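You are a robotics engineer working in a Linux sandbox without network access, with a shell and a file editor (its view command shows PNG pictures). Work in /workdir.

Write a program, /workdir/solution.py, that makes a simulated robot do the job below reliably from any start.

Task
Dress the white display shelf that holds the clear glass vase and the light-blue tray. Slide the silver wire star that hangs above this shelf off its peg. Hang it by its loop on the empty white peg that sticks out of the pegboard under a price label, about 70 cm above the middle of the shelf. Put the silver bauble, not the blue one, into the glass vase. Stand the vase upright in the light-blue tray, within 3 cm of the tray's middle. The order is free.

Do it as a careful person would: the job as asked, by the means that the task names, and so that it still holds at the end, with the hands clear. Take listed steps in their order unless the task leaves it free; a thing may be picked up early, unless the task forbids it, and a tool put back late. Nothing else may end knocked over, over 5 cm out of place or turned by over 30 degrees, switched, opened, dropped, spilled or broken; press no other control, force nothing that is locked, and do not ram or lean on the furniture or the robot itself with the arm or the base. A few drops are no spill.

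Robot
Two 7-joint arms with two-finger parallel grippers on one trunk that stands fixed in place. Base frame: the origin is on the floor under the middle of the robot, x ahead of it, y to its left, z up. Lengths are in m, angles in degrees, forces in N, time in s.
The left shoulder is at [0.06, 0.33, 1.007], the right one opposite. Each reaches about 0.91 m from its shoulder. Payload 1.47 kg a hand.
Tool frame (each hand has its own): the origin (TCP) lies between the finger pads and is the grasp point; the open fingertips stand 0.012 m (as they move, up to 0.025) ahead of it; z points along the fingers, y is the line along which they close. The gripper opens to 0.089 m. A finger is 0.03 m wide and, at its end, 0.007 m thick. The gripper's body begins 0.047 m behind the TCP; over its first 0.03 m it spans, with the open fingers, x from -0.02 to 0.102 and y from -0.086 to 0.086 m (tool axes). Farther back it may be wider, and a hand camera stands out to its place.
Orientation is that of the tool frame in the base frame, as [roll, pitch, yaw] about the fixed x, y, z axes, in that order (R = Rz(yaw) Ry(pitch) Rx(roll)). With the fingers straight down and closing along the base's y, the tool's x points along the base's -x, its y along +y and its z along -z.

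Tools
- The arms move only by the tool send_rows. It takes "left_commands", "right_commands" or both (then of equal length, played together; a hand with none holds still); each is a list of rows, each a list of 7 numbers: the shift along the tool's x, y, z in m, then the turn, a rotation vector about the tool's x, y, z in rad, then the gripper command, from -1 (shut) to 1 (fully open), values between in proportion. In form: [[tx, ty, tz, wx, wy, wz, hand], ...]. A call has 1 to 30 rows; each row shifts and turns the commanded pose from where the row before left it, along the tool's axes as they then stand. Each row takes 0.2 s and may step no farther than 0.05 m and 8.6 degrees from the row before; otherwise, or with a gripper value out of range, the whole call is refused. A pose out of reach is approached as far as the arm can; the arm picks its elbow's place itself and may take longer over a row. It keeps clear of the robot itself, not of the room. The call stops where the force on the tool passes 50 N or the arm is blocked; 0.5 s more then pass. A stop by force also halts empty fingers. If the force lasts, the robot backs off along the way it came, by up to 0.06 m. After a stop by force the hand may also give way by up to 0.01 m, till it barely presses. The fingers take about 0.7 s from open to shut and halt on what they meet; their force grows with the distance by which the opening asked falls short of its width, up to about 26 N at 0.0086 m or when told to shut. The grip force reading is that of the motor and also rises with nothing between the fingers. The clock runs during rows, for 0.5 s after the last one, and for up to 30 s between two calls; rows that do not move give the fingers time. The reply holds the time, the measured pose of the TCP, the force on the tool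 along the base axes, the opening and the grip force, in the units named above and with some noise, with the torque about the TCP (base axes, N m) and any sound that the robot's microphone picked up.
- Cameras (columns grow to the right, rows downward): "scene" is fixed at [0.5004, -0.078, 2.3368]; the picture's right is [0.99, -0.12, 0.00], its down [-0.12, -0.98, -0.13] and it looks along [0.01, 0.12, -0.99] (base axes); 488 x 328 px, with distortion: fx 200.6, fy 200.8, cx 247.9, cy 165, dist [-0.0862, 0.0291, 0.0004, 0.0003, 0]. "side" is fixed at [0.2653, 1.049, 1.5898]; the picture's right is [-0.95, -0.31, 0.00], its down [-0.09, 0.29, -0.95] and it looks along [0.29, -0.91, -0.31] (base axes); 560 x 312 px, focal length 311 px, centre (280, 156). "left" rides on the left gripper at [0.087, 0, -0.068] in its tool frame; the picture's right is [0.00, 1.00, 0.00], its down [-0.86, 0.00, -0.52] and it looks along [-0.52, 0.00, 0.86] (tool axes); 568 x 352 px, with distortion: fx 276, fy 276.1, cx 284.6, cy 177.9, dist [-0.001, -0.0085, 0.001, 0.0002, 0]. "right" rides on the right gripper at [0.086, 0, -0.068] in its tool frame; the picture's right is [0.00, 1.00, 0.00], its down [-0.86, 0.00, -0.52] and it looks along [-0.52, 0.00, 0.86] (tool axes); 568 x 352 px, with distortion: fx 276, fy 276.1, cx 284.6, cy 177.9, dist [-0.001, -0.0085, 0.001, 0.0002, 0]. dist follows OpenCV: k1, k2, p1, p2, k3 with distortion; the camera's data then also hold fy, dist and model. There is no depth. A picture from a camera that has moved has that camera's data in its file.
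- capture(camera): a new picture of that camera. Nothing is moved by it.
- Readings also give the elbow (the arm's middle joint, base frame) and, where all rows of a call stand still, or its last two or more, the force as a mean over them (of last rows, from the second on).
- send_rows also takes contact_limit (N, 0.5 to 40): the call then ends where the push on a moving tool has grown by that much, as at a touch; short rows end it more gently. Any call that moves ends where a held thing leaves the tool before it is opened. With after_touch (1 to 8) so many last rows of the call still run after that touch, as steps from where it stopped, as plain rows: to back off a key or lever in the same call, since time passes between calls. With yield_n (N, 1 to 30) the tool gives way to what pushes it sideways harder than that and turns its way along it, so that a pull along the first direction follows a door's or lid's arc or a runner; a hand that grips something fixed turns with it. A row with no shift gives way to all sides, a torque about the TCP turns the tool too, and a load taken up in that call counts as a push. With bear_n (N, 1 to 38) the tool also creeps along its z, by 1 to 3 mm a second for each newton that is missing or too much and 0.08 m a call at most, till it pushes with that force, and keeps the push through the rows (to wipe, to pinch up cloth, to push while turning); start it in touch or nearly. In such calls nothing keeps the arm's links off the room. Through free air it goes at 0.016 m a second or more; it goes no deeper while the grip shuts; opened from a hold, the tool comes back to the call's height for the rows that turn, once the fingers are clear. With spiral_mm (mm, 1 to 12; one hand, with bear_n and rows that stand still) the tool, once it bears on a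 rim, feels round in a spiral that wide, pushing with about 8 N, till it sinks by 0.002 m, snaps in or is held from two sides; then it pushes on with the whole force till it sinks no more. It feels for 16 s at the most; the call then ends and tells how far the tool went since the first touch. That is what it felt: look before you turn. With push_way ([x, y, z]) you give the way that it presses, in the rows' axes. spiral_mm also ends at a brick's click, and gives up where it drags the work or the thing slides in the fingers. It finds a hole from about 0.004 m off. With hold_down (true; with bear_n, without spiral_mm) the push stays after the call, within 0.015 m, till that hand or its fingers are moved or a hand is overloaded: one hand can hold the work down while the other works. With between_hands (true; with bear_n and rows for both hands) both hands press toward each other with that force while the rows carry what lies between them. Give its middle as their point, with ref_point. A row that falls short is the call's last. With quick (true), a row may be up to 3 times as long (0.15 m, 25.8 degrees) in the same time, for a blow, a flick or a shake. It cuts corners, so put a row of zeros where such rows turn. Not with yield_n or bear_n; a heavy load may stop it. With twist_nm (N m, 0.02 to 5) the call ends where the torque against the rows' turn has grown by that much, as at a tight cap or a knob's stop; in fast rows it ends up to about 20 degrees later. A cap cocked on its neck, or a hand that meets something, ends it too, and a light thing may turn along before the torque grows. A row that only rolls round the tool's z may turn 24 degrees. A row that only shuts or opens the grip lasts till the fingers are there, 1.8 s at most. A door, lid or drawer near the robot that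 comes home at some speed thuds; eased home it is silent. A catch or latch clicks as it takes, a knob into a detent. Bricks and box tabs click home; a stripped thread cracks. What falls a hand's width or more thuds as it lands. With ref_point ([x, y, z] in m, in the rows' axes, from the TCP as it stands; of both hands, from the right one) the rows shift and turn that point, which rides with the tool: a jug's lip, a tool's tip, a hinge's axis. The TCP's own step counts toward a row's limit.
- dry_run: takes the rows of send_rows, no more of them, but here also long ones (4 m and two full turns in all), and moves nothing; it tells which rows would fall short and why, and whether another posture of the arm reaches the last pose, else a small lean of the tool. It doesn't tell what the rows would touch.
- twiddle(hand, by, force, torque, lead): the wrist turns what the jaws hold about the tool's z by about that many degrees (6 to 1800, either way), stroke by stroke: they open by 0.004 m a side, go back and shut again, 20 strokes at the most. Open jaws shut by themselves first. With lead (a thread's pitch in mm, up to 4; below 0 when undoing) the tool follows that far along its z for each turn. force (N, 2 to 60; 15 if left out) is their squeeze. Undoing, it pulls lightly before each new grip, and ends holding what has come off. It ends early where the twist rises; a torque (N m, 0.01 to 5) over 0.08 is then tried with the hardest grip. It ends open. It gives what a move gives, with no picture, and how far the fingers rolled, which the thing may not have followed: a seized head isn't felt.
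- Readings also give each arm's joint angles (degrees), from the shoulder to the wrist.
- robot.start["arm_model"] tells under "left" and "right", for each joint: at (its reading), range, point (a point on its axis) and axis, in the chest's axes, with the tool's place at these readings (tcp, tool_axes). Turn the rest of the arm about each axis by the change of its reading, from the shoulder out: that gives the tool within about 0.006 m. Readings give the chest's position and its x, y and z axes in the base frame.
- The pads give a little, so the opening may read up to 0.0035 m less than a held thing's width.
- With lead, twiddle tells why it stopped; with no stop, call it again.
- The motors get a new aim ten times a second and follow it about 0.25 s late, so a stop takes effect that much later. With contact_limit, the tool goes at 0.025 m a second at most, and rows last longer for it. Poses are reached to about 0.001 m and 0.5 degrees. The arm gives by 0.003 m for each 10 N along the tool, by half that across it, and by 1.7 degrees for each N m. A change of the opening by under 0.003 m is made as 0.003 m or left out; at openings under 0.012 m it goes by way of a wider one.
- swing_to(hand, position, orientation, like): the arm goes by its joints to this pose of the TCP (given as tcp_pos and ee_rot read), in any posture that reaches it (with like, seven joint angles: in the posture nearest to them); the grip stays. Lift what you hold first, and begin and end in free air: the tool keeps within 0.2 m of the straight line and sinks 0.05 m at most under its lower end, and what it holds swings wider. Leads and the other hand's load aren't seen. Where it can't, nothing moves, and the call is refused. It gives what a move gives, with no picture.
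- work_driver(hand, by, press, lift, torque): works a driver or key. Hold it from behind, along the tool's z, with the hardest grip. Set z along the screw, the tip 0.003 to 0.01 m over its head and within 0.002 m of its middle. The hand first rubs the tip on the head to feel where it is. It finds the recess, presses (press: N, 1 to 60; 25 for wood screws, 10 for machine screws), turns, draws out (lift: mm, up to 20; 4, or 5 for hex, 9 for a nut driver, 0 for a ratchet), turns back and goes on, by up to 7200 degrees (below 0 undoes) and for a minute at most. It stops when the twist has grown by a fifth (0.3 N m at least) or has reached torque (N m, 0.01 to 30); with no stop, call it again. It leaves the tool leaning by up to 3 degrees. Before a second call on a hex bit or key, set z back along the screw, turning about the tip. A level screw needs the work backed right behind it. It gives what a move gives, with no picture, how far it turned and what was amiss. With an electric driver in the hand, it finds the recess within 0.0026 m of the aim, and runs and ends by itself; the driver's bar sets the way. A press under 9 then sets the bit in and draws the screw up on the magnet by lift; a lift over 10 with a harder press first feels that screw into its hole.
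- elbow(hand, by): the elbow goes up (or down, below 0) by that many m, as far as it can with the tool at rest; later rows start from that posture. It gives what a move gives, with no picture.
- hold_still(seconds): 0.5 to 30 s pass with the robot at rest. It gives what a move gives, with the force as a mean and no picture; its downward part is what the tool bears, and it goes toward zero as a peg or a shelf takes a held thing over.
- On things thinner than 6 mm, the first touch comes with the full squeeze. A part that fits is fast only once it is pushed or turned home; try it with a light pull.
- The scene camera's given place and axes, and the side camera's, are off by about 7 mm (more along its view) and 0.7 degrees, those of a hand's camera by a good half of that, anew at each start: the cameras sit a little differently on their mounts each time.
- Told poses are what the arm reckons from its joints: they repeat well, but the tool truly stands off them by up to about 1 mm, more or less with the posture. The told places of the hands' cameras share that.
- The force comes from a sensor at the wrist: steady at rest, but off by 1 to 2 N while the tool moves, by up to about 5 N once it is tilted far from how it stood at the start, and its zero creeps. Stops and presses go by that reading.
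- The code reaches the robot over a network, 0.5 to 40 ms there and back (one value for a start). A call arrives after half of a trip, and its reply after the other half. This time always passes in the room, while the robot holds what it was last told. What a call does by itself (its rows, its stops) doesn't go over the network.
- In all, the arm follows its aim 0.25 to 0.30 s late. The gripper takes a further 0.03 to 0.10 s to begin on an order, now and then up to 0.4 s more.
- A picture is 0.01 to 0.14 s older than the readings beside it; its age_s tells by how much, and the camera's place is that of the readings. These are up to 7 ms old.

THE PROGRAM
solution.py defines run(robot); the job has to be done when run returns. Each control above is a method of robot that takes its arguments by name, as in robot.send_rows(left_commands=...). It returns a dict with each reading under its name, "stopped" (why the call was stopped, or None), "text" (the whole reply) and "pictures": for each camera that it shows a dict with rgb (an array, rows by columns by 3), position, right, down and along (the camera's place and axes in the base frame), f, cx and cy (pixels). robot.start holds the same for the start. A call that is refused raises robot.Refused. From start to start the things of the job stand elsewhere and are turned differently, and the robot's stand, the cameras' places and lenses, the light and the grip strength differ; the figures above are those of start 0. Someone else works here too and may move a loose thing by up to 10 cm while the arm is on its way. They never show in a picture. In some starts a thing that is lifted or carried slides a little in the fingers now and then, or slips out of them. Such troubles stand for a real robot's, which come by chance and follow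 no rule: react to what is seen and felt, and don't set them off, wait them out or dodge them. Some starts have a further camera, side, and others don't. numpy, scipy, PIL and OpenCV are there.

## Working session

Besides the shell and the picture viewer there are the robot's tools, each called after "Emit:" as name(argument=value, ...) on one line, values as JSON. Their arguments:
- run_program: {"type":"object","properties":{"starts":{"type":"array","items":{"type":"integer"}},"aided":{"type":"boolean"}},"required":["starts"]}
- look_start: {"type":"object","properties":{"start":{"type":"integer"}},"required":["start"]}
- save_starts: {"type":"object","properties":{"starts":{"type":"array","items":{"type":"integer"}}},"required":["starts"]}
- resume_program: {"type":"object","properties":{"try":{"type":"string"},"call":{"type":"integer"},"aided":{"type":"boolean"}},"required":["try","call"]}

Start 0 reads:
clock: 0.0
left_tcp_pos: [0.3269, 0.3295, 1.2294]
left_ee_rot: [-179.9, 0.0, 179.8]
left_force: [0.0, 0.0, 0.0]
left_ft_torque: [0.0, 0.0, 0.0]
left_gripper_width: 0.0887
left_grasp_force: 0.1
left_joint angles: [87.2, -51.2, -32.7, 97.0, -30.9, 125.0, -133.9]
left_elbow: [0.0782, 0.532, 1.2251]
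right_tcp_pos: [0.3271, -0.33, 1.2294]
right_ee_rot: [180.0, 0.0, -180.0]
right_force: [0.0, 0.0, 0.0]
right_ft_torque: [0.0, 0.0, 0.0]
right_gripper_width: 0.0887
right_grasp_force: 0.0
right_joint angles: [60.4, -40.2, -28.5, 99.2, -20.0, 116.0, -151.2]
right_elbow: [0.0061, -0.476, 1.261]
chest position: [0.0, -0.0002, 1.0067]
chest axes: [[1.0, 0.0, 0.0], [0.0, 1.0, 0.0], [0.0, 0.0, 1.0]]
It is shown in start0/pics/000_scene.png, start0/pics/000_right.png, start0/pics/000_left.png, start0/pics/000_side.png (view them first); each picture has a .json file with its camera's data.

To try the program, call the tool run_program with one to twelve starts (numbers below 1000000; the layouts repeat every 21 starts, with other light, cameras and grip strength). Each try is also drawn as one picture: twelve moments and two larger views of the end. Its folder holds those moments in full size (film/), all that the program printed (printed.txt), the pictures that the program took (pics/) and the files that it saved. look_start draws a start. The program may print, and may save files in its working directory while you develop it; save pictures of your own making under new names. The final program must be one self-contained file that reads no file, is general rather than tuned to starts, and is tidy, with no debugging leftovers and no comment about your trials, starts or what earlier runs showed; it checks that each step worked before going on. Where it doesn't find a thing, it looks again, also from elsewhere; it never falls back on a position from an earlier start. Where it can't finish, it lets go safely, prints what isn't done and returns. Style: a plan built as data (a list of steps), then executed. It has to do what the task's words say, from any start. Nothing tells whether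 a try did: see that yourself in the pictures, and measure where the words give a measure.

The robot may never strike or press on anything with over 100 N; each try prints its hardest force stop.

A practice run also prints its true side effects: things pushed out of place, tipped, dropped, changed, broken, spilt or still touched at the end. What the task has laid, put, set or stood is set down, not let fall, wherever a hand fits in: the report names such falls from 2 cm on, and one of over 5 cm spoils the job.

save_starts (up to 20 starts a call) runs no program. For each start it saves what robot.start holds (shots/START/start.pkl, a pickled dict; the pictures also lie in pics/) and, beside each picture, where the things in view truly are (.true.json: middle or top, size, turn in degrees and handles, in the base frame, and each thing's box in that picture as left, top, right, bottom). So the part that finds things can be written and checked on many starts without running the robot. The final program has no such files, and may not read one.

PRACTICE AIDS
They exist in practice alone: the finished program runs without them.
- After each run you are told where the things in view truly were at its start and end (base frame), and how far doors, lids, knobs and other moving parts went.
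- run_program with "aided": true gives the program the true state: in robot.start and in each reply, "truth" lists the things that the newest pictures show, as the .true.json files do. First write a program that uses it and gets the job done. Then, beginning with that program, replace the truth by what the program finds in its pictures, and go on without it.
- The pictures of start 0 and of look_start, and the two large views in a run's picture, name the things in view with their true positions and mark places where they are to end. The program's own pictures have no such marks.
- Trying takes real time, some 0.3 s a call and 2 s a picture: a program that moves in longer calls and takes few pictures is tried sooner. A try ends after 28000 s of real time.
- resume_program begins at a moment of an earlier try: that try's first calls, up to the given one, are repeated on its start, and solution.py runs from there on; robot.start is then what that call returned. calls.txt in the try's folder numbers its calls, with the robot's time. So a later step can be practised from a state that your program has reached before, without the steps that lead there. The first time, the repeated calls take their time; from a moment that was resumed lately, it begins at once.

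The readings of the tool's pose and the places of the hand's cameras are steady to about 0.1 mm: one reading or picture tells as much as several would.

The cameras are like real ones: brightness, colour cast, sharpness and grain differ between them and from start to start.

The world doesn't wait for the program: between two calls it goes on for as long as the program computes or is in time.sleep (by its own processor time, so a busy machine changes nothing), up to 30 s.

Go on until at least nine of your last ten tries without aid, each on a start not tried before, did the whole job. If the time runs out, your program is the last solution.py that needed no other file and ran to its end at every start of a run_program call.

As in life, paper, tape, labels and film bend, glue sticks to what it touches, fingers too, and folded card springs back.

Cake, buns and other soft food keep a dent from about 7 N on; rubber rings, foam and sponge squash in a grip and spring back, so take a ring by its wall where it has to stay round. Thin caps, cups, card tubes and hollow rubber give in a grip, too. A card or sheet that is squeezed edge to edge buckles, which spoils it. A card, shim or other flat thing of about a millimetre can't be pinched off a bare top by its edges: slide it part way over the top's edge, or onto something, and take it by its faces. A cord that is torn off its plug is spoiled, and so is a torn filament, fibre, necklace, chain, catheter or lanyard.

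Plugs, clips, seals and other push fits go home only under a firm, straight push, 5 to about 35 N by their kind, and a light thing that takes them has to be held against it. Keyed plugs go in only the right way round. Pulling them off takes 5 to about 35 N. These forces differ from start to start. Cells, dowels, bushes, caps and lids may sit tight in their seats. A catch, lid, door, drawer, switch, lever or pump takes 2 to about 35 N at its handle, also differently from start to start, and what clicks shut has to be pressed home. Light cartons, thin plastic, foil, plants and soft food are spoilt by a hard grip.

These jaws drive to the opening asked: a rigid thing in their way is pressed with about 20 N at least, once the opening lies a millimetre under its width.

```bash
cd /workdir; ls -laR . | head -50; for f in start0/pics/*.json; do echo $f; cat $f; echo; done; nproc; free -g; python3 -c "import cv2, scipy, numpy; print(cv2.__version__, scipy.__version__, numpy.__version__)"
```

```text
.:
total 16
drwxr-xr-x  4 agent agent 4096 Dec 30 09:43 .
drwxr-xr-x 22 root  root  4096 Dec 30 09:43 ..
drwxr-xr-x  2 agent agent 4096 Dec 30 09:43 pics
drwxr-xr-x  3 agent agent 4096 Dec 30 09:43 start0

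./pics:
total 8
drwxr-xr-x 2 agent agent 4096 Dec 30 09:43 .
drwxr-xr-x 4 agent agent 4096 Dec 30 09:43 ..

./start0:
total 12
drwxr-xr-x 3 agent agent 4096 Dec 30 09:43 .
drwxr-xr-x 4 agent agent 4096 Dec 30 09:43 ..
drwxr-xr-x 2 agent agent 4096 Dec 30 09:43 pics

./start0/pics:
total 1232
drwxr-xr-x 2 agent agent   4096 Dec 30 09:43 .
drwxr-xr-x 3 agent agent   4096 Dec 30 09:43 ..
-rw-r--r-- 1 agent agent    273 Jan  1  1970 000_left.json
-rw-r--r-- 1 agent agent 306521 Jan  1  1970 000_left.png
-rw-r--r-- 1 agent agent    270 Jan  1  1970 000_right.json
-rw-r--r-- 1 agent agent 299396 Jan  1  1970 000_right.png
-rw-r--r-- 1 agent agent    273 Jan  1  1970 000_scene.json
-rw-r--r-- 1 agent agent 295306 Jan  1  1970 000_scene.png
-rw-r--r-- 1 agent agent    198 Jan  1  1970 000_side.json
-rw-r--r-- 1 agent agent 325706 Jan  1  1970 000_side.png
start0/pics/000_left.json
{"position": [0.2397, 0.3298, 1.2971], "right": [0.0045, 1.0, -0.0025], "down": [0.8564, -0.0025, 0.5164], "along": [0.5164, -0.0045, -0.8564], "f": 276.0, "cx": 284.6, "cy": 177.9, "fy": 276.1, "dist": [-0.001, -0.0085, 0.001, 0.0002, 0], "model": "radial", "age_s": 0.05}
start0/pics/000_right.json
{"position": [0.2404, -0.3298, 1.2973], "right": [0.0009, 1.0, -0.0015], "down": [0.856, -0.0, 0.5169], "along": [0.5169, -0.0018, -0.856], "f": 276.0, "cx": 284.6, "cy": 177.9, "fy": 276.1, "dist": [-0.001, -0.0085, 0.001, 0.0002, 0], "model": "radial", "age_s": 0.042}
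start0/pics/000_scene.json
{"position": [0.5004, -0.078, 2.3368], "right": [0.9928, -0.1195, 0.0], "down": [-0.1185, -0.985, -0.1257], "along": [0.015, 0.1248, -0.9921], "f": 200.6, "cx": 247.9, "cy": 165.0, "fy": 200.8, "dist": [-0.0862, 0.0291, 0.0004, 0.0003, 0], "model": "radial", "age_s": 0.04}
start0/pics/000_side.json
{"position": [0.2653, 1.049, 1.5898], "right": [-0.9516, -0.3073, 0.0], "down": [-0.0947, 0.2933, -0.9513], "along": [0.2924, -0.9053, -0.3082], "f": 311.4, "cx": 280.0, "cy": 156.0, "age_s": 0.038}
2
               total        used        free      shared  buff/cache   available
Mem:               3           0           3           0           0           3
Swap:              0           0           0
4.12.0 1.16.1 2.3.5
```

View /workdir/start0/pics/000_scene.png

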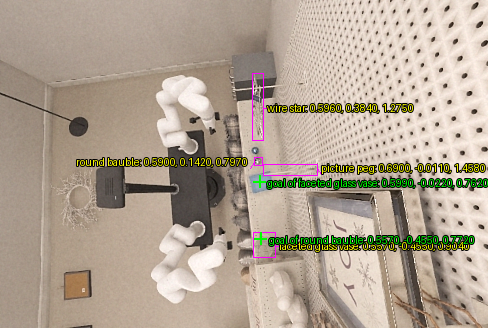

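View /workdir/start0/pics/000_side.png

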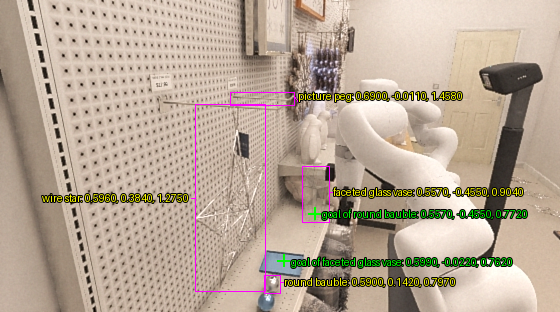

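View /workdir/start0/pics/000_left.png

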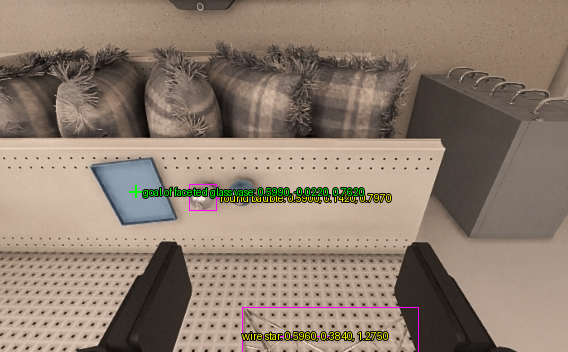

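View /workdir/start0/pics/000_right.png

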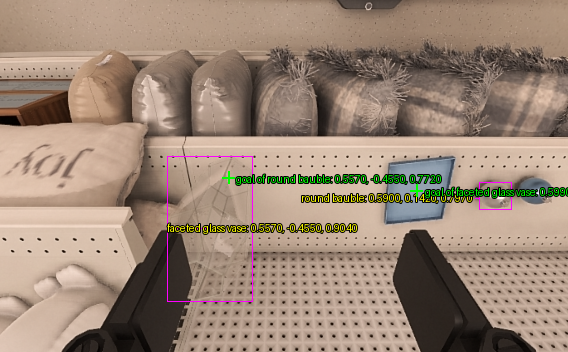

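Emit:
save_starts(starts=[0,1,2,3,4,5,6,7,8,9,10,11,12,13,14,15,16,17,18,19])

```text
shots/0: start.pkl, pics/000_scene.true.json, pics/000_right.true.json, pics/000_left.true.json, pics/000_side.true.json
shots/1: start.pkl, pics/000_scene.true.json, pics/000_right.true.json, pics/000_left.true.json, pics/000_side.true.json
shots/2: start.pkl, pics/000_scene.true.json, pics/000_right.true.json, pics/000_left.true.json, pics/000_side.true.json
shots/3: start.pkl, pics/000_scene.true.json, pics/000_right.true.json, pics/000_left.true.json, pics/000_side.true.json
shots/4: start.pkl, pics/000_scene.true.json, pics/000_right.true.json, pics/000_left.true.json, pics/000_side.true.json
shots/5: start.pkl, pics/000_scene.true.json, pics/000_right.true.json, pics/000_left.true.json, pics/000_side.true.json
shots/6: start.pkl, pics/000_scene.true.json, pics/000_right.true.json, pics/000_left.true.json, pics/000_side.true.json
shots/7: start.pkl, pics/000_scene.true.json, pics/000_right.true.json, pics/000_left.true.json, pics/000_side.true.json
shots/8: start.pkl, pics/000_scene.true.json, pics/000_right.true.json, pics/000_left.true.json, pics/000_side.true.json
shots/9: start.pkl, pics/000_scene.true.json, pics/000_right.true.json, pics/000_left.true.json, pics/000_side.true.json
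shots/10: start.pkl, pics/000_scene.true.json, pics/000_right.true.json, pics/000_left.true.json, pics/000_side.true.json
shots/11: start.pkl, pics/000_scene.true.json, pics/000_right.true.json, pics/000_left.true.json, pics/000_side.true.json
shots/12: start.pkl, pics/000_scene.true.json, pics/000_right.true.json, pics/000_left.true.json, pics/000_side.true.json
shots/13: start.pkl, pics/000_scene.true.json, pics/000_right.true.json, pics/000_left.true.json, pics/000_side.true.json
shots/14: start.pkl, pics/000_scene.true.json, pics/000_right.true.json, pics/000_left.true.json, pics/000_side.true.json
shots/15: start.pkl, pics/000_scene.true.json, pics/000_right.true.json, pics/000_left.true.json, pics/000_side.true.json
shots/16: start.pkl, pics/000_scene.true.json, pics/000_right.true.json, pics/000_left.true.json, pics/000_side.true.json
shots/17: start.pkl, pics/000_scene.true.json, pics/000_right.true.json, pics/000_left.true.json, pics/000_side.true.json
shots/18: start.pkl, pics/000_scene.true.json, pics/000_right.true.json, pics/000_left.true.json, pics/000_side.true.json
shots/19: start.pkl, pics/000_scene.true.json, pics/000_right.true.json, pics/000_left.true.json, pics/000_side.true.json
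```

```bash
cd /workdir; ls -R shots | head -40
```

```text
shots:
0
1
10
11
12
13
14
15
16
17
18
19
2
3
4
5
6
7
8
9

shots/0:
pics
start.pkl

shots/0/pics:
000_left.json
000_left.png
000_left.true.json
000_right.json
000_right.png
000_right.true.json
000_scene.json
000_scene.png
000_scene.true.json
000_side.json
000_side.png
000_side.true.json
```

```bash
cd /workdir; cat shots/0/pics/000_side.true.json; echo; cat shots/0/pics/000_scene.true.json; echo; python3 -c "
import pickle
d=pickle.load(open('shots/0/start.pkl','rb'))
for k,v in d.items():
    if k=='pictures':
        for c,p in v.items(): print(c,{a:(b if a!='rgb' else b.shape) for a,b in p.items()})
    else: print(k,':',v)
"
```

```text
{"time_s": 0.0, "things": [{"name": "wire star", "centre": [0.596, 0.384, 1.275], "size": [0.394, 0.066, 0.44], "yaw": -90.0, "tilt": 1, "foot_top_z": [1.052, 1.498], "box": [195, 104, 265, 291]}, {"name": "picture peg", "top": [0.69, -0.011, 1.458], "size": [0.04, 0.22], "yaw": -90.0, "box": [230, 92, 294, 105]}, {"name": "round bauble", "centre": [0.59, 0.142, 0.797], "size": [0.06, 0.06, 0.075], "yaw": 109.0, "tilt": 0, "foot_top_z": [0.76, 0.835], "box": [264, 275, 280, 293]}, {"name": "vase", "top": [0.557, -0.455, 0.772], "size": [0.071, 0.071], "yaw": 169.0}, {"name": "faceted glass vase", "centre": [0.557, -0.455, 0.904], "size": [0.152, 0.132, 0.289], "yaw": 169.0, "tilt": 0, "foot_top_z": [0.76, 1.049], "box": [302, 166, 329, 222]}, {"name": "weighing tray floor", "top": [0.599, -0.022, 0.762], "size": [0.164, 0.134], "yaw": 7.0}]}
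{"time_s": 0.0, "things": [{"name": "wire star", "centre": [0.596, 0.384, 1.275], "size": [0.394, 0.066, 0.44], "yaw": -90.0, "tilt": 1, "foot_top_z": [1.052, 1.498], "box": [252, 73, 263, 140]}, {"name": "picture peg", "top": [0.69, -0.011, 1.458], "size": [0.04, 0.22], "yaw": -90.0, "box": [263, 164, 317, 175]}, {"name": "round bauble", "centre": [0.59, 0.142, 0.797], "size": [0.06, 0.06, 0.075], "yaw": 109.0, "tilt": 0, "foot_top_z": [0.76, 0.835], "box": [254, 157, 262, 165]}, {"name": "vase", "top": [0.557, -0.455, 0.772], "size": [0.071, 0.071], "yaw": 169.0}, {"name": "faceted glass vase", "centre": [0.557, -0.455, 0.904], "size": [0.152, 0.132, 0.289], "yaw": 169.0, "tilt": 0, "foot_top_z": [0.76, 1.049], "box": [253, 232, 275, 257]}, {"name": "weighing tray floor", "top": [0.599, -0.022, 0.762], "size": [0.164, 0.134], "yaw": 7.0}]}
stopped : None
text : clock: 0.0
left_tcp_pos: [0.3269, 0.3295, 1.2294]
left_ee_rot: [-179.9, 0.0, 179.8]
left_force: [0.0, 0.0, 0.0]
left_ft_torque: [0.0, 0.0, 0.0]
left_gripper_width: 0.0887
left_grasp_force: 0.1
left_joint angles: [87.2, -51.2, -32.7, 97.0, -30.9, 125.0, -133.9]
left_elbow: [0.0782, 0.532, 1.2251]
right_tcp_pos: [0.3271, -0.33, 1.2294]
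right_ee_rot: [180.0, 0.0, -180.0]
right_force: [0.0, 0.0, 0.0]
right_ft_torque: [0.0, 0.0, 0.0]
right_gripper_width: 0.0887
right_grasp_force: 0.0
right_joint angles: [60.4, -40.2, -28.5, 99.2, -20.0, 116.0, -151.2]
right_elbow: [0.0061, -0.476, 1.261]
chest position: [0.0, -0.0002, 1.0067]
chest axes: [[1.0, 0.0, 0.0], [0.0, 1.0, 0.0], [0.0, 0.0, 1.0]]
clock : 0.0
left_tcp_pos : [0.3269, 0.3295, 1.2294]
left_ee_rot : [-179.9, 0.0, 179.8]
left_force : [0.0, 0.0, 0.0]
left_ft_torque : [0.0, 0.0, 0.0]
left_gripper_width : 0.0887
left_grasp_force : 0.1
left_joint angles : [87.2, -51.2, -32.7, 97.0, -30.9, 125.0, -133.9]
left_elbow : [0.0782, 0.532, 1.2251]
right_tcp_pos : [0.3271, -0.33, 1.2294]
right_ee_rot : [180.0, 0.0, -180.0]
right_force : [0.0, 0.0, 0.0]
right_ft_torque : [0.0, 0.0, 0.0]
right_gripper_width : 0.0887
right_grasp_force : 0.0
right_joint angles : [60.4, -40.2, -28.5, 99.2, -20.0, 116.0, -151.2]
right_elbow : [0.0061, -0.476, 1.261]
chest position : [0.0, -0.0002, 1.0067]
chest axes : [[1.0, 0.0, 0.0], [0.0, 1.0, 0.0], [0.0, 0.0, 1.0]]
scene {'position': array([ 0.5004, -0.078 ,  2.3368]), 'right': array([ 0.9928, -0.1195,  0.    ]), 'down': array([-0.1185, -0.985 , -0.1257]), 'along': array([ 0.015 ,  0.1248, -0.9921]), 'f': 200.6, 'cx': 247.9, 'cy': 165.0, 'fy': 200.8, 'dist': array([-0.0862,  0.0291,  0.0004,  0.0003,  0.    ]), 'model': 'radial', 'age_s': 0.04, 'rgb': (328, 488, 3)}
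right {'position': array([ 0.2404, -0.3298,  1.2973]), 'right': array([ 9.0e-04,  1.0e+00, -1.5e-03]), 'down': array([ 0.856 , -0.    ,  0.5169]), 'along': array([ 0.5169, -0.0018, -0.856 ]), 'f': 276.0, 'cx': 284.6, 'cy': 177.9, 'fy': 276.1, 'dist': array([-0.001 , -0.0085,  0.001 ,  0.0002,  0.    ]), 'model': 'radial', 'age_s': 0.042, 'rgb': (352, 568, 3)}
left {'position': array([0.2397, 0.3298, 1.2971]), 'right': array([ 0.0045,  1.    , -0.0025]), 'down': array([ 0.8564, -0.0025,  0.5164]), 'along': array([ 0.5164, -0.0045, -0.8564]), 'f': 276.0, 'cx': 284.6, 'cy': 177.9, 'fy': 276.1, 'dist': array([-0.001 , -0.0085,  0.001 ,  0.0002,  0.    ]), 'model': 'radial', 'age_s': 0.05, 'rgb': (352, 568, 3)}
side {'position': array([0.2653, 1.049 , 1.5898]), 'right': array([-0.9516, -0.3073,  0.    ]), 'down': array([-0.0947,  0.2933, -0.9513]), 'along': array([ 0.2924, -0.9053, -0.3082]), 'f': 311.4, 'cx': 280.0, 'cy': 156.0, 'age_s': 0.038, 'rgb': (312, 560, 3)}
arm_model : {'left': {'at': [87.17, -51.24, -32.69, 97.02, -30.87, 125.04, -133.88], 'range': [[-175.0, 175.0], [-116.0, 118.0], [-175.0, 175.0], [-3.0, 181.0], [-175.0, 175.0], [-95.0, 178.0], [-175.0, 175.0]], 'point': [[0.06, 0.33, 0.0], [0.06, 0.33, 0.0], [0.0487, 0.5582, 0.1834], [0.0784, 0.532, 0.2179], [0.2746, 0.3847, 0.4692], [0.2746, 0.3847, 0.4692], [0.3271, 0.3296, 0.3722]], 'axis': [[0.0, 0.0, -1.0], [0.9988, 0.0495, 0.0], [0.0386, -0.7788, -0.6261], [0.8239, 0.3793, -0.4211], [-0.5659, 0.591, -0.5749], [0.723, 0.6908, -0.0016], [0.0005, 0.0017, 1.0]], 'slides': [False, False, False, False, False, False, False], 'tcp': [0.327, 0.3294, 0.2224], 'tool_axes': [[-1.0, 0.0033, 0.0005], [0.0033, 1.0, -0.0017], [-0.0005, -0.0017, -1.0]]}, 'right': {'at': [60.36, -40.16, -28.48, 99.17, -20.05, 115.99, -151.23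], 'range': [[-175.0, 175.0], [-116.0, 118.0], [-175.0, 175.0], [-3.0, 181.0], [-175.0, 175.0], [-95.0, 178.0], [-175.0, 175.0]], 'point': [[0.06, -0.33, 0.0], [0.06, -0.33, 0.0], [-0.0335, -0.4943, 0.2239], [0.0057, -0.476, 0.2537], [0.2604, -0.3663, 0.4691], [0.2604, -0.3663, 0.4691], [0.327, -0.3298, 0.3721]], 'axis': [[0.0, 0.0, 1.0], [-0.8692, 0.4945, 0.0], [-0.3189, -0.5606, 0.7642], [-0.5838, 0.7514, 0.3075], [0.7879, 0.433, 0.4379], [-0.4813, 0.8766, -0.0007], [0.0, -0.0008, -1.0]], 'slides': [False, False, False, False, False, False, False], 'tcp': [0.327, -0.3299, 0.2223], 'tool_axes': [[-1.0, 0.0, 0.0], [0.0, 1.0, -0.0008], [0.0, -0.0008, -1.0]]}}
```

Emit:
save_starts(starts=[20])

```text
shots/20: start.pkl, pics/000_scene.true.json, pics/000_right.true.json, pics/000_left.true.json, pics/000_side.true.json
```

```bash
cd /workdir; cat > tab.py <<'E'
import json,glob,pickle
for s in range(21):
    th={}
    for f in glob.glob(f'shots/{s}/pics/*.true.json'):
        for t in json.load(open(f))['things']: th[t['name']]=t
    d=pickle.load(open(f'shots/{s}/start.pkl','rb'))
    print(s, list(d['pictures']), d['left_tcp_pos'], d['right_tcp_pos'], d['chest position'], d['pictures']['left']['rgb'].shape, d['pictures']['left']['f'])
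    for n,t in sorted(th.items()):
        print('    ',n,t.get('centre',t.get('top')),t['size'],t['yaw'],t.get('tilt'),t.get('foot_top_z'))
E
python3 tab.py
```

```text
0 ['scene', 'right', 'left', 'side'] [0.3269, 0.3295, 1.2294] [0.3271, -0.33, 1.2294] [0.0, -0.0002, 1.0067] (352, 568, 3) 276.0
     faceted glass vase [0.557, -0.455, 0.904] [0.152, 0.132, 0.289] 169.0 0 [0.76, 1.049]
     picture peg [0.69, -0.011, 1.458] [0.04, 0.22] -90.0 None None
     round bauble [0.59, 0.142, 0.797] [0.06, 0.06, 0.075] 109.0 0 [0.76, 0.835]
     vase [0.557, -0.455, 0.772] [0.071, 0.071] 169.0 None None
     weighing tray floor [0.599, -0.022, 0.762] [0.164, 0.134] 7.0 None None
     wire star [0.596, 0.384, 1.275] [0.394, 0.066, 0.44] -90.0 1 [1.052, 1.498]
1 ['scene', 'right', 'left', 'side'] [0.327, 0.3302, 1.2294] [0.327, -0.3299, 1.2296] [-0.0, -0.0001, 1.0068] (352, 568, 3) 276.0
     faceted glass vase [0.601, -0.467, 0.904] [0.152, 0.132, 0.289] -91.0 0 [0.76, 1.049]
     picture peg [0.69, -0.061, 1.458] [0.04, 0.22] -90.0 None None
     round bauble [0.669, -0.094, 0.797] [0.06, 0.06, 0.075] 9.0 0 [0.76, 0.835]
     vase [0.601, -0.467, 0.772] [0.071, 0.071] -91.0 None None
     weighing tray floor [0.684, -0.247, 0.762] [0.164, 0.134] -162.0 None None
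     wire star [0.596, 0.334, 1.275] [0.394, 0.066, 0.44] -90.0 1 [1.052, 1.498]
2 ['scene', 'right', 'left', 'side'] [0.3206, 0.6342, 1.2297] [0.3271, -0.33, 1.2291] [0.0, 0.0001, 1.007] (352, 568, 3) 276.0
     faceted glass vase [0.705, -0.325, 0.904] [0.152, 0.132, 0.289] 46.0 0 [0.76, 1.049]
     picture peg [0.69, 0.089, 1.458] [0.04, 0.22] -90.0 None None
     round bauble [0.751, 0.205, 0.797] [0.06, 0.06, 0.075] -16.0 0 [0.76, 0.835]
     small glitter penguin [0.624, -0.563, 1.138] [0.15, 0.131, 0.252] -60.0 0 [1.012, 1.264]
     vase [0.705, -0.325, 0.772] [0.071, 0.071] 46.0 None None
     weighing tray floor [0.654, -0.109, 0.762] [0.164, 0.134] 92.0 None None
     wire star [0.596, 0.484, 1.275] [0.394, 0.066, 0.44] -90.0 1 [1.052, 1.498]
3 ['scene', 'right', 'left', 'side'] [0.3266, 0.3304, 1.229] [0.3269, -0.3302, 1.2294] [0.0, 0.0, 1.007] (352, 568, 3) 276.0
     faceted glass vase [0.554, -0.375, 0.904] [0.152, 0.132, 0.289] 71.0 0 [0.76, 1.049]
     picture peg [0.69, -0.011, 1.458] [0.04, 0.22] -90.0 None None
     round bauble [0.682, 0.332, 0.797] [0.06, 0.06, 0.075] 168.0 0 [0.76, 0.835]
     vase [0.554, -0.375, 0.772] [0.071, 0.071] 71.0 None None
     weighing tray floor [0.547, -0.097, 0.762] [0.164, 0.134] -176.0 None None
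     wire star [0.596, 0.384, 1.275] [0.394, 0.066, 0.44] -90.0 1 [1.052, 1.498]
4 ['scene', 'right', 'left', 'side'] [0.2929, 0.6551, 1.2296] [0.3271, -0.3303, 1.2297] [0.0, 0.0002, 1.007] (352, 568, 3) 276.0
     faceted glass vase [0.558, -0.318, 0.904] [0.152, 0.132, 0.289] 177.0 0 [0.76, 1.049]
     picture peg [0.59, 0.139, 1.458] [0.04, 0.22] -90.0 None None
     round bauble [0.622, 0.054, 0.797] [0.06, 0.06, 0.075] 144.0 0 [0.76, 0.835]
     small glitter penguin [0.591, -0.664, 1.138] [0.15, 0.131, 0.252] -80.0 0 [1.012, 1.264]
     vase [0.558, -0.318, 0.772] [0.071, 0.071] 177.0 None None
     weighing tray floor [0.486, 0.087, 0.762] [0.164, 0.134] 91.0 None None
     wire star [0.496, 0.534, 1.275] [0.394, 0.066, 0.44] -90.0 1 [1.052, 1.498]
5 ['scene', 'right', 'left', 'side'] [0.3299, 0.6264, 1.2288] [0.3275, -0.3302, 1.2291] [0.0, 0.0, 1.0071] (352, 568, 3) 276.0
     faceted glass vase [0.63, -0.321, 0.904] [0.152, 0.132, 0.289] -42.0 0 [0.76, 1.049]
     picture peg [0.69, 0.089, 1.458] [0.04, 0.22] -90.0 None None
     round bauble [0.73, -0.132, 0.797] [0.06, 0.06, 0.075] 44.0 0 [0.76, 0.835]
     small glitter penguin [0.624, -0.563, 1.138] [0.15, 0.131, 0.252] -60.0 0 [1.012, 1.264]
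     vase [0.63, -0.321, 0.772] [0.071, 0.071] -42.0 None None
     weighing tray floor [0.586, 0.034, 0.762] [0.164, 0.134] -35.0 None None
     wire star [0.596, 0.484, 1.275] [0.394, 0.066, 0.44] -90.0 1 [1.052, 1.498]
6 ['scene', 'right', 'left', 'side'] [0.3498, 0.6066, 1.2297] [0.3269, -0.3301, 1.2289] [0.0, 0.0, 1.0071] (352, 568, 3) 276.0
     faceted glass vase [0.499, -0.36, 0.904] [0.152, 0.132, 0.289] 63.0 0 [0.76, 1.049]
     picture peg [0.64, 0.039, 1.458] [0.04, 0.22] -90.0 None None
     round bauble [0.703, -0.096, 0.797] [0.06, 0.06, 0.075] -4.0 0 [0.76, 0.835]
     small glitter penguin [0.574, -0.613, 1.138] [0.15, 0.131, 0.252] -60.0 0 [1.012, 1.264]
     vase [0.499, -0.36, 0.772] [0.071, 0.071] 63.0 None None
     weighing tray floor [0.531, -0.08, 0.762] [0.164, 0.134] -30.0 None None
     wire star [0.546, 0.434, 1.275] [0.394, 0.066, 0.44] -90.0 1 [1.052, 1.498]
7 ['scene', 'right', 'left', 'side'] [0.3065, 0.646, 1.2294] [0.327, -0.3294, 1.2291] [-0.0001, -0.0, 1.0068] (352, 568, 3) 276.0
     faceted glass vase [0.554, -0.289, 0.904] [0.152, 0.132, 0.289] -102.0 0 [0.76, 1.049]
     picture peg [0.64, 0.039, 1.458] [0.04, 0.22] -90.0 None None
     round bauble [0.61, 0.271, 0.797] [0.06, 0.06, 0.075] 80.0 0 [0.76, 0.835]
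     small glitter penguin [0.574, -0.613, 1.138] [0.15, 0.131, 0.252] -60.0 0 [1.012, 1.264]
     vase [0.554, -0.289, 0.772] [0.071, 0.071] -102.0 None None
     weighing tray floor [0.503, 0.068, 0.762] [0.164, 0.134] 173.0 None None
     wire star [0.546, 0.434, 1.275] [0.394, 0.066, 0.44] -90.0 1 [1.052, 1.498]
8 ['scene', 'right', 'left', 'side'] [0.3615, 0.5933, 1.2295] [0.3269, -0.3301, 1.2293] [0.0, -0.0001, 1.007] (352, 568, 3) 276.0
     faceted glass vase [0.487, -0.388, 0.904] [0.152, 0.132, 0.289] -177.0 0 [0.76, 1.049]
     picture peg [0.59, 0.039, 1.458] [0.04, 0.22] -90.0 None None
     round bauble [0.625, -0.092, 0.797] [0.06, 0.06, 0.075] 63.0 0 [0.76, 0.835]
     small glitter penguin [0.524, -0.613, 1.138] [0.15, 0.131, 0.252] -60.0 0 [1.012, 1.264]
     vase [0.487, -0.388, 0.772] [0.071, 0.071] -177.0 None None
     weighing tray floor [0.469, -0.212, 0.762] [0.164, 0.134] -90.0 None None
     wire star [0.496, 0.434, 1.275] [0.394, 0.066, 0.44] -90.0 1 [1.052, 1.498]
9 ['scene', 'right', 'left', 'side'] [0.327, 0.3301, 1.2295] [0.3268, -0.3304, 1.2297] [-0.0, 0.0001, 1.007] (352, 568, 3) 276.0
     faceted glass vase [0.554, -0.375, 0.904] [0.152, 0.132, 0.289] -179.0 0 [0.76, 1.049]
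     picture peg [0.64, -0.011, 1.458] [0.04, 0.22] -90.0 None None
     round bauble [0.541, 0.05, 0.797] [0.06, 0.06, 0.075] 19.0 0 [0.76, 0.835]
     small glitter penguin [0.574, -0.663, 1.138] [0.15, 0.131, 0.252] -60.0 0 [1.012, 1.264]
     vase [0.554, -0.375, 0.772] [0.071, 0.071] -179.0 None None
     weighing tray floor [0.5, -0.147, 0.762] [0.164, 0.134] 173.0 None None
     wire star [0.546, 0.384, 1.275] [0.394, 0.066, 0.44] -90.0 1 [1.052, 1.498]
10 ['scene', 'right', 'left', 'side'] [0.3264, 0.3303, 1.2299] [0.3269, -0.3297, 1.2293] [0.0, -0.0, 1.007] (352, 568, 3) 276.0
     faceted glass vase [0.462, -0.501, 0.904] [0.152, 0.132, 0.289] -68.0 0 [0.76, 1.049]
     picture peg [0.59, -0.061, 1.458] [0.04, 0.22] -90.0 None None
     round bauble [0.56, -0.113, 0.797] [0.06, 0.06, 0.075] 85.0 0 [0.76, 0.835]
     small glitter penguin [0.524, -0.713, 1.138] [0.15, 0.131, 0.252] -60.0 0 [1.012, 1.264]
     vase [0.462, -0.501, 0.772] [0.071, 0.071] -68.0 None None
     weighing tray floor [0.605, -0.295, 0.762] [0.164, 0.134] 2.0 None None
     wire star [0.496, 0.334, 1.275] [0.394, 0.066, 0.44] -90.0 1 [1.052, 1.498]
11 ['scene', 'right', 'left', 'side'] [0.3271, 0.3305, 1.2295] [0.3264, -0.3303, 1.2294] [0.0001, -0.0001, 1.0071] (352, 568, 3) 276.0
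     faceted glass vase [0.583, -0.378, 0.904] [0.152, 0.132, 0.289] 87.0 0 [0.76, 1.049]
     picture peg [0.64, -0.011, 1.458] [0.04, 0.22] -90.0 None None
     round bauble [0.558, 0.118, 0.797] [0.06, 0.06, 0.075] 50.0 0 [0.76, 0.835]
     small glitter penguin [0.574, -0.663, 1.138] [0.15, 0.131, 0.252] -60.0 0 [1.012, 1.264]
     vase [0.583, -0.378, 0.772] [0.071, 0.071] 87.0 None None
     weighing tray floor [0.568, -0.051, 0.762] [0.164, 0.134] 178.0 None None
     wire star [0.546, 0.384, 1.275] [0.394, 0.066, 0.44] -90.0 1 [1.052, 1.498]
12 ['scene', 'right', 'left', 'side'] [0.3269, 0.3306, 1.2295] [0.3274, -0.3298, 1.2299] [0.0002, 0.0, 1.007] (352, 568, 3) 276.0
     faceted glass vase [0.766, -0.384, 0.904] [0.152, 0.132, 0.289] -26.0 0 [0.76, 1.049]
     picture peg [0.79, 0.039, 1.458] [0.04, 0.22] -90.0 None None
     round bauble [0.752, 0.138, 0.797] [0.06, 0.06, 0.075] -128.0 0 [0.76, 0.835]
     vase [0.766, -0.384, 0.772] [0.071, 0.071] -26.0 None None
     weighing tray floor [0.735, -0.178, 0.762] [0.164, 0.134] -156.0 None None
     wire star [0.696, 0.434, 1.275] [0.394, 0.066, 0.44] -90.0 1 [1.052, 1.498]
13 ['scene', 'right', 'left', 'side'] [0.3273, 0.3299, 1.2294] [0.3267, -0.3297, 1.2301] [0.0, -0.0001, 1.0072] (352, 568, 3) 276.0
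     faceted glass vase [0.61, -0.091, 0.904] [0.152, 0.132, 0.289] -180.0 0 [0.76, 1.049]
     picture peg [0.69, 0.039, 1.458] [0.04, 0.22] -90.0 None None
     round bauble [0.645, 0.263, 0.797] [0.06, 0.06, 0.075] 40.0 0 [0.76, 0.835]
     small glitter penguin [0.624, -0.613, 1.138] [0.15, 0.131, 0.252] -60.0 0 [1.012, 1.264]
     vase [0.61, -0.091, 0.772] [0.071, 0.071] -180.0 None None
     weighing tray floor [0.618, 0.111, 0.762] [0.164, 0.134] 7.0 None None
     wire star [0.596, 0.434, 1.275] [0.394, 0.066, 0.44] -90.0 1 [1.052, 1.498]
14 ['scene', 'right', 'left', 'side'] [0.3117, 0.6425, 1.229] [0.3274, -0.329, 1.2294] [0.0001, 0.0, 1.007] (352, 568, 3) 276.0
     faceted glass vase [0.608, -0.351, 0.904] [0.152, 0.132, 0.289] 44.0 0 [0.76, 1.049]
     picture peg [0.64, 0.089, 1.458] [0.04, 0.22] -90.0 None None
     round bauble [0.682, 0.043, 0.797] [0.06, 0.06, 0.075] -91.0 0 [0.76, 0.835]
     small glitter penguin [0.574, -0.563, 1.138] [0.15, 0.131, 0.252] -60.0 0 [1.012, 1.264]
     vase [0.608, -0.351, 0.772] [0.071, 0.071] 44.0 None None
     weighing tray floor [0.514, 0.177, 0.762] [0.164, 0.134] 180.0 None None
     wire star [0.546, 0.484, 1.275] [0.394, 0.066, 0.44] -90.0 1 [1.052, 1.498]
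15 ['scene', 'right', 'left', 'side'] [0.3274, 0.3308, 1.2296] [0.3273, -0.3299, 1.2287] [0.0, 0.0002, 1.007] (352, 568, 3) 276.0
     faceted glass vase [0.581, -0.467, 0.904] [0.152, 0.132, 0.289] 87.0 0 [0.76, 1.049]
     picture peg [0.64, -0.011, 1.458] [0.04, 0.22] -90.0 None None
     round bauble [0.627, -0.069, 0.797] [0.06, 0.06, 0.075] -54.0 0 [0.76, 0.835]
     small glitter penguin [0.574, -0.663, 1.138] [0.15, 0.131, 0.252] -60.0 0 [1.012, 1.264]
     vase [0.581, -0.467, 0.772] [0.071, 0.071] 87.0 None None
     weighing tray floor [0.582, -0.267, 0.762] [0.164, 0.134] 155.0 None None
     wire star [0.546, 0.384, 1.275] [0.394, 0.066, 0.44] -90.0 1 [1.052, 1.498]
16 ['scene', 'right', 'left', 'side'] [0.3269, 0.3307, 1.2295] [0.327, -0.3305, 1.2296] [0.0, -0.0001, 1.0071] (352, 568, 3) 276.0
     faceted glass vase [0.769, -0.248, 0.904] [0.152, 0.132, 0.289] 99.0 0 [0.76, 1.049]
     picture peg [0.74, 0.039, 1.458] [0.04, 0.22] -90.0 None None
     round bauble [0.72, 0.152, 0.797] [0.06, 0.06, 0.075] -23.0 0 [0.76, 0.835]
     vase [0.769, -0.248, 0.772] [0.071, 0.071] 99.0 None None
     weighing tray floor [0.738, -0.038, 0.762] [0.164, 0.134] -44.0 None None
     wire star [0.646, 0.434, 1.275] [0.394, 0.066, 0.44] -90.0 1 [1.052, 1.498]
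17 ['scene', 'right', 'left', 'side'] [0.327, 0.3302, 1.2297] [0.3271, -0.3298, 1.2302] [0.0, -0.0, 1.0072] (352, 568, 3) 276.0
     faceted glass vase [0.648, -0.402, 0.904] [0.152, 0.132, 0.289] -17.0 0 [0.76, 1.049]
     picture peg [0.69, 0.039, 1.458] [0.04, 0.22] -90.0 None None
     round bauble [0.637, 0.029, 0.797] [0.06, 0.06, 0.075] 119.0 0 [0.76, 0.835]
     small glitter penguin [0.624, -0.613, 1.138] [0.15, 0.131, 0.252] -60.0 0 [1.012, 1.264]
     vase [0.648, -0.402, 0.772] [0.071, 0.071] -17.0 None None
     weighing tray floor [0.633, -0.163, 0.762] [0.164, 0.134] -20.0 None None
     wire star [0.596, 0.434, 1.275] [0.394, 0.066, 0.44] -90.0 1 [1.052, 1.498]
18 ['scene', 'right', 'left', 'side'] [0.2993, 0.6513, 1.2295] [0.327, -0.3299, 1.2292] [-0.0001, -0.0001, 1.0068] (352, 568, 3) 276.0
     faceted glass vase [0.669, -0.243, 0.904] [0.152, 0.132, 0.289] 28.0 0 [0.76, 1.049]
     picture peg [0.64, 0.039, 1.458] [0.04, 0.22] -90.0 None None
     round bauble [0.618, 0.357, 0.797] [0.06, 0.06, 0.075] -148.0 0 [0.76, 0.835]
     small glitter penguin [0.574, -0.613, 1.138] [0.15, 0.131, 0.252] -60.0 0 [1.012, 1.264]
     vase [0.669, -0.243, 0.772] [0.071, 0.071] 28.0 None None
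     weighing tray floor [0.521, 0.041, 0.762] [0.164, 0.134] -179.0 None None
     wire star [0.546, 0.434, 1.275] [0.394, 0.066, 0.44] -90.0 1 [1.052, 1.498]
19 ['scene', 'right', 'left', 'side'] [0.3273, 0.33, 1.2295] [0.327, -0.3299, 1.2294] [0.0001, -0.0001, 1.007] (352, 568, 3) 276.0
     faceted glass vase [0.57, -0.448, 0.904] [0.152, 0.132, 0.289] -162.0 0 [0.76, 1.049]
     picture peg [0.64, -0.011, 1.458] [0.04, 0.22] -90.0 None None
     round bauble [0.625, 0.031, 0.797] [0.06, 0.06, 0.075] 6.0 0 [0.76, 0.835]
     small glitter penguin [0.574, -0.663, 1.138] [0.15, 0.131, 0.252] -60.0 0 [1.012, 1.264]
     vase [0.57, -0.448, 0.772] [0.071, 0.071] -162.0 None None
     weighing tray floor [0.577, -0.171, 0.762] [0.164, 0.134] -65.0 None None
     wire star [0.546, 0.384, 1.275] [0.394, 0.066, 0.44] -90.0 1 [1.052, 1.498]
20 ['scene', 'right', 'left', 'side'] [0.3086, 0.6438, 1.2292] [0.3271, -0.3301, 1.229] [-0.0, -0.0001, 1.0072] (352, 568, 3) 276.0
     faceted glass vase [0.568, -0.269, 0.904] [0.152, 0.132, 0.289] 145.0 0 [0.76, 1.049]
     picture peg [0.69, 0.089, 1.458] [0.04, 0.22] -90.0 None None
     round bauble [0.755, 0.162, 0.797] [0.06, 0.06, 0.075] -51.0 0 [0.76, 0.835]
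     small glitter penguin [0.624, -0.563, 1.138] [0.15, 0.131, 0.252] -60.0 0 [1.012, 1.264]
     vase [0.568, -0.269, 0.772] [0.071, 0.071] 145.0 None None
     weighing tray floor [0.575, -0.024, 0.762] [0.164, 0.134] 85.0 None None
     wire star [0.596, 0.484, 1.275] [0.394, 0.066, 0.44] -90.0 1 [1.052, 1.498]
```

```bash
cd /workdir; mkdir -p v; python3 -c "
import cv2,numpy as np,os
for cam in ['left','right','scene','side']:
    ims=[]
    for s in range(21):
        p=f'shots/{s}/pics/000_{cam}.png'
        im=cv2.imread(p) if os.path.exists(p) else np.zeros((300,500,3),np.uint8)
        im=cv2.resize(im,(480,300)); cv2.putText(im,str(s),(5,25),0,1,(0,0,255),2); ims.append(im)
    ims+= [np.zeros_like(ims[0])]*3
    cv2.imwrite(f'v/all_{cam}.png',np.vstack([np.hstack(ims[i:i+4]) for i in range(0,24,4)]))
"
```

```text
(no output)
```

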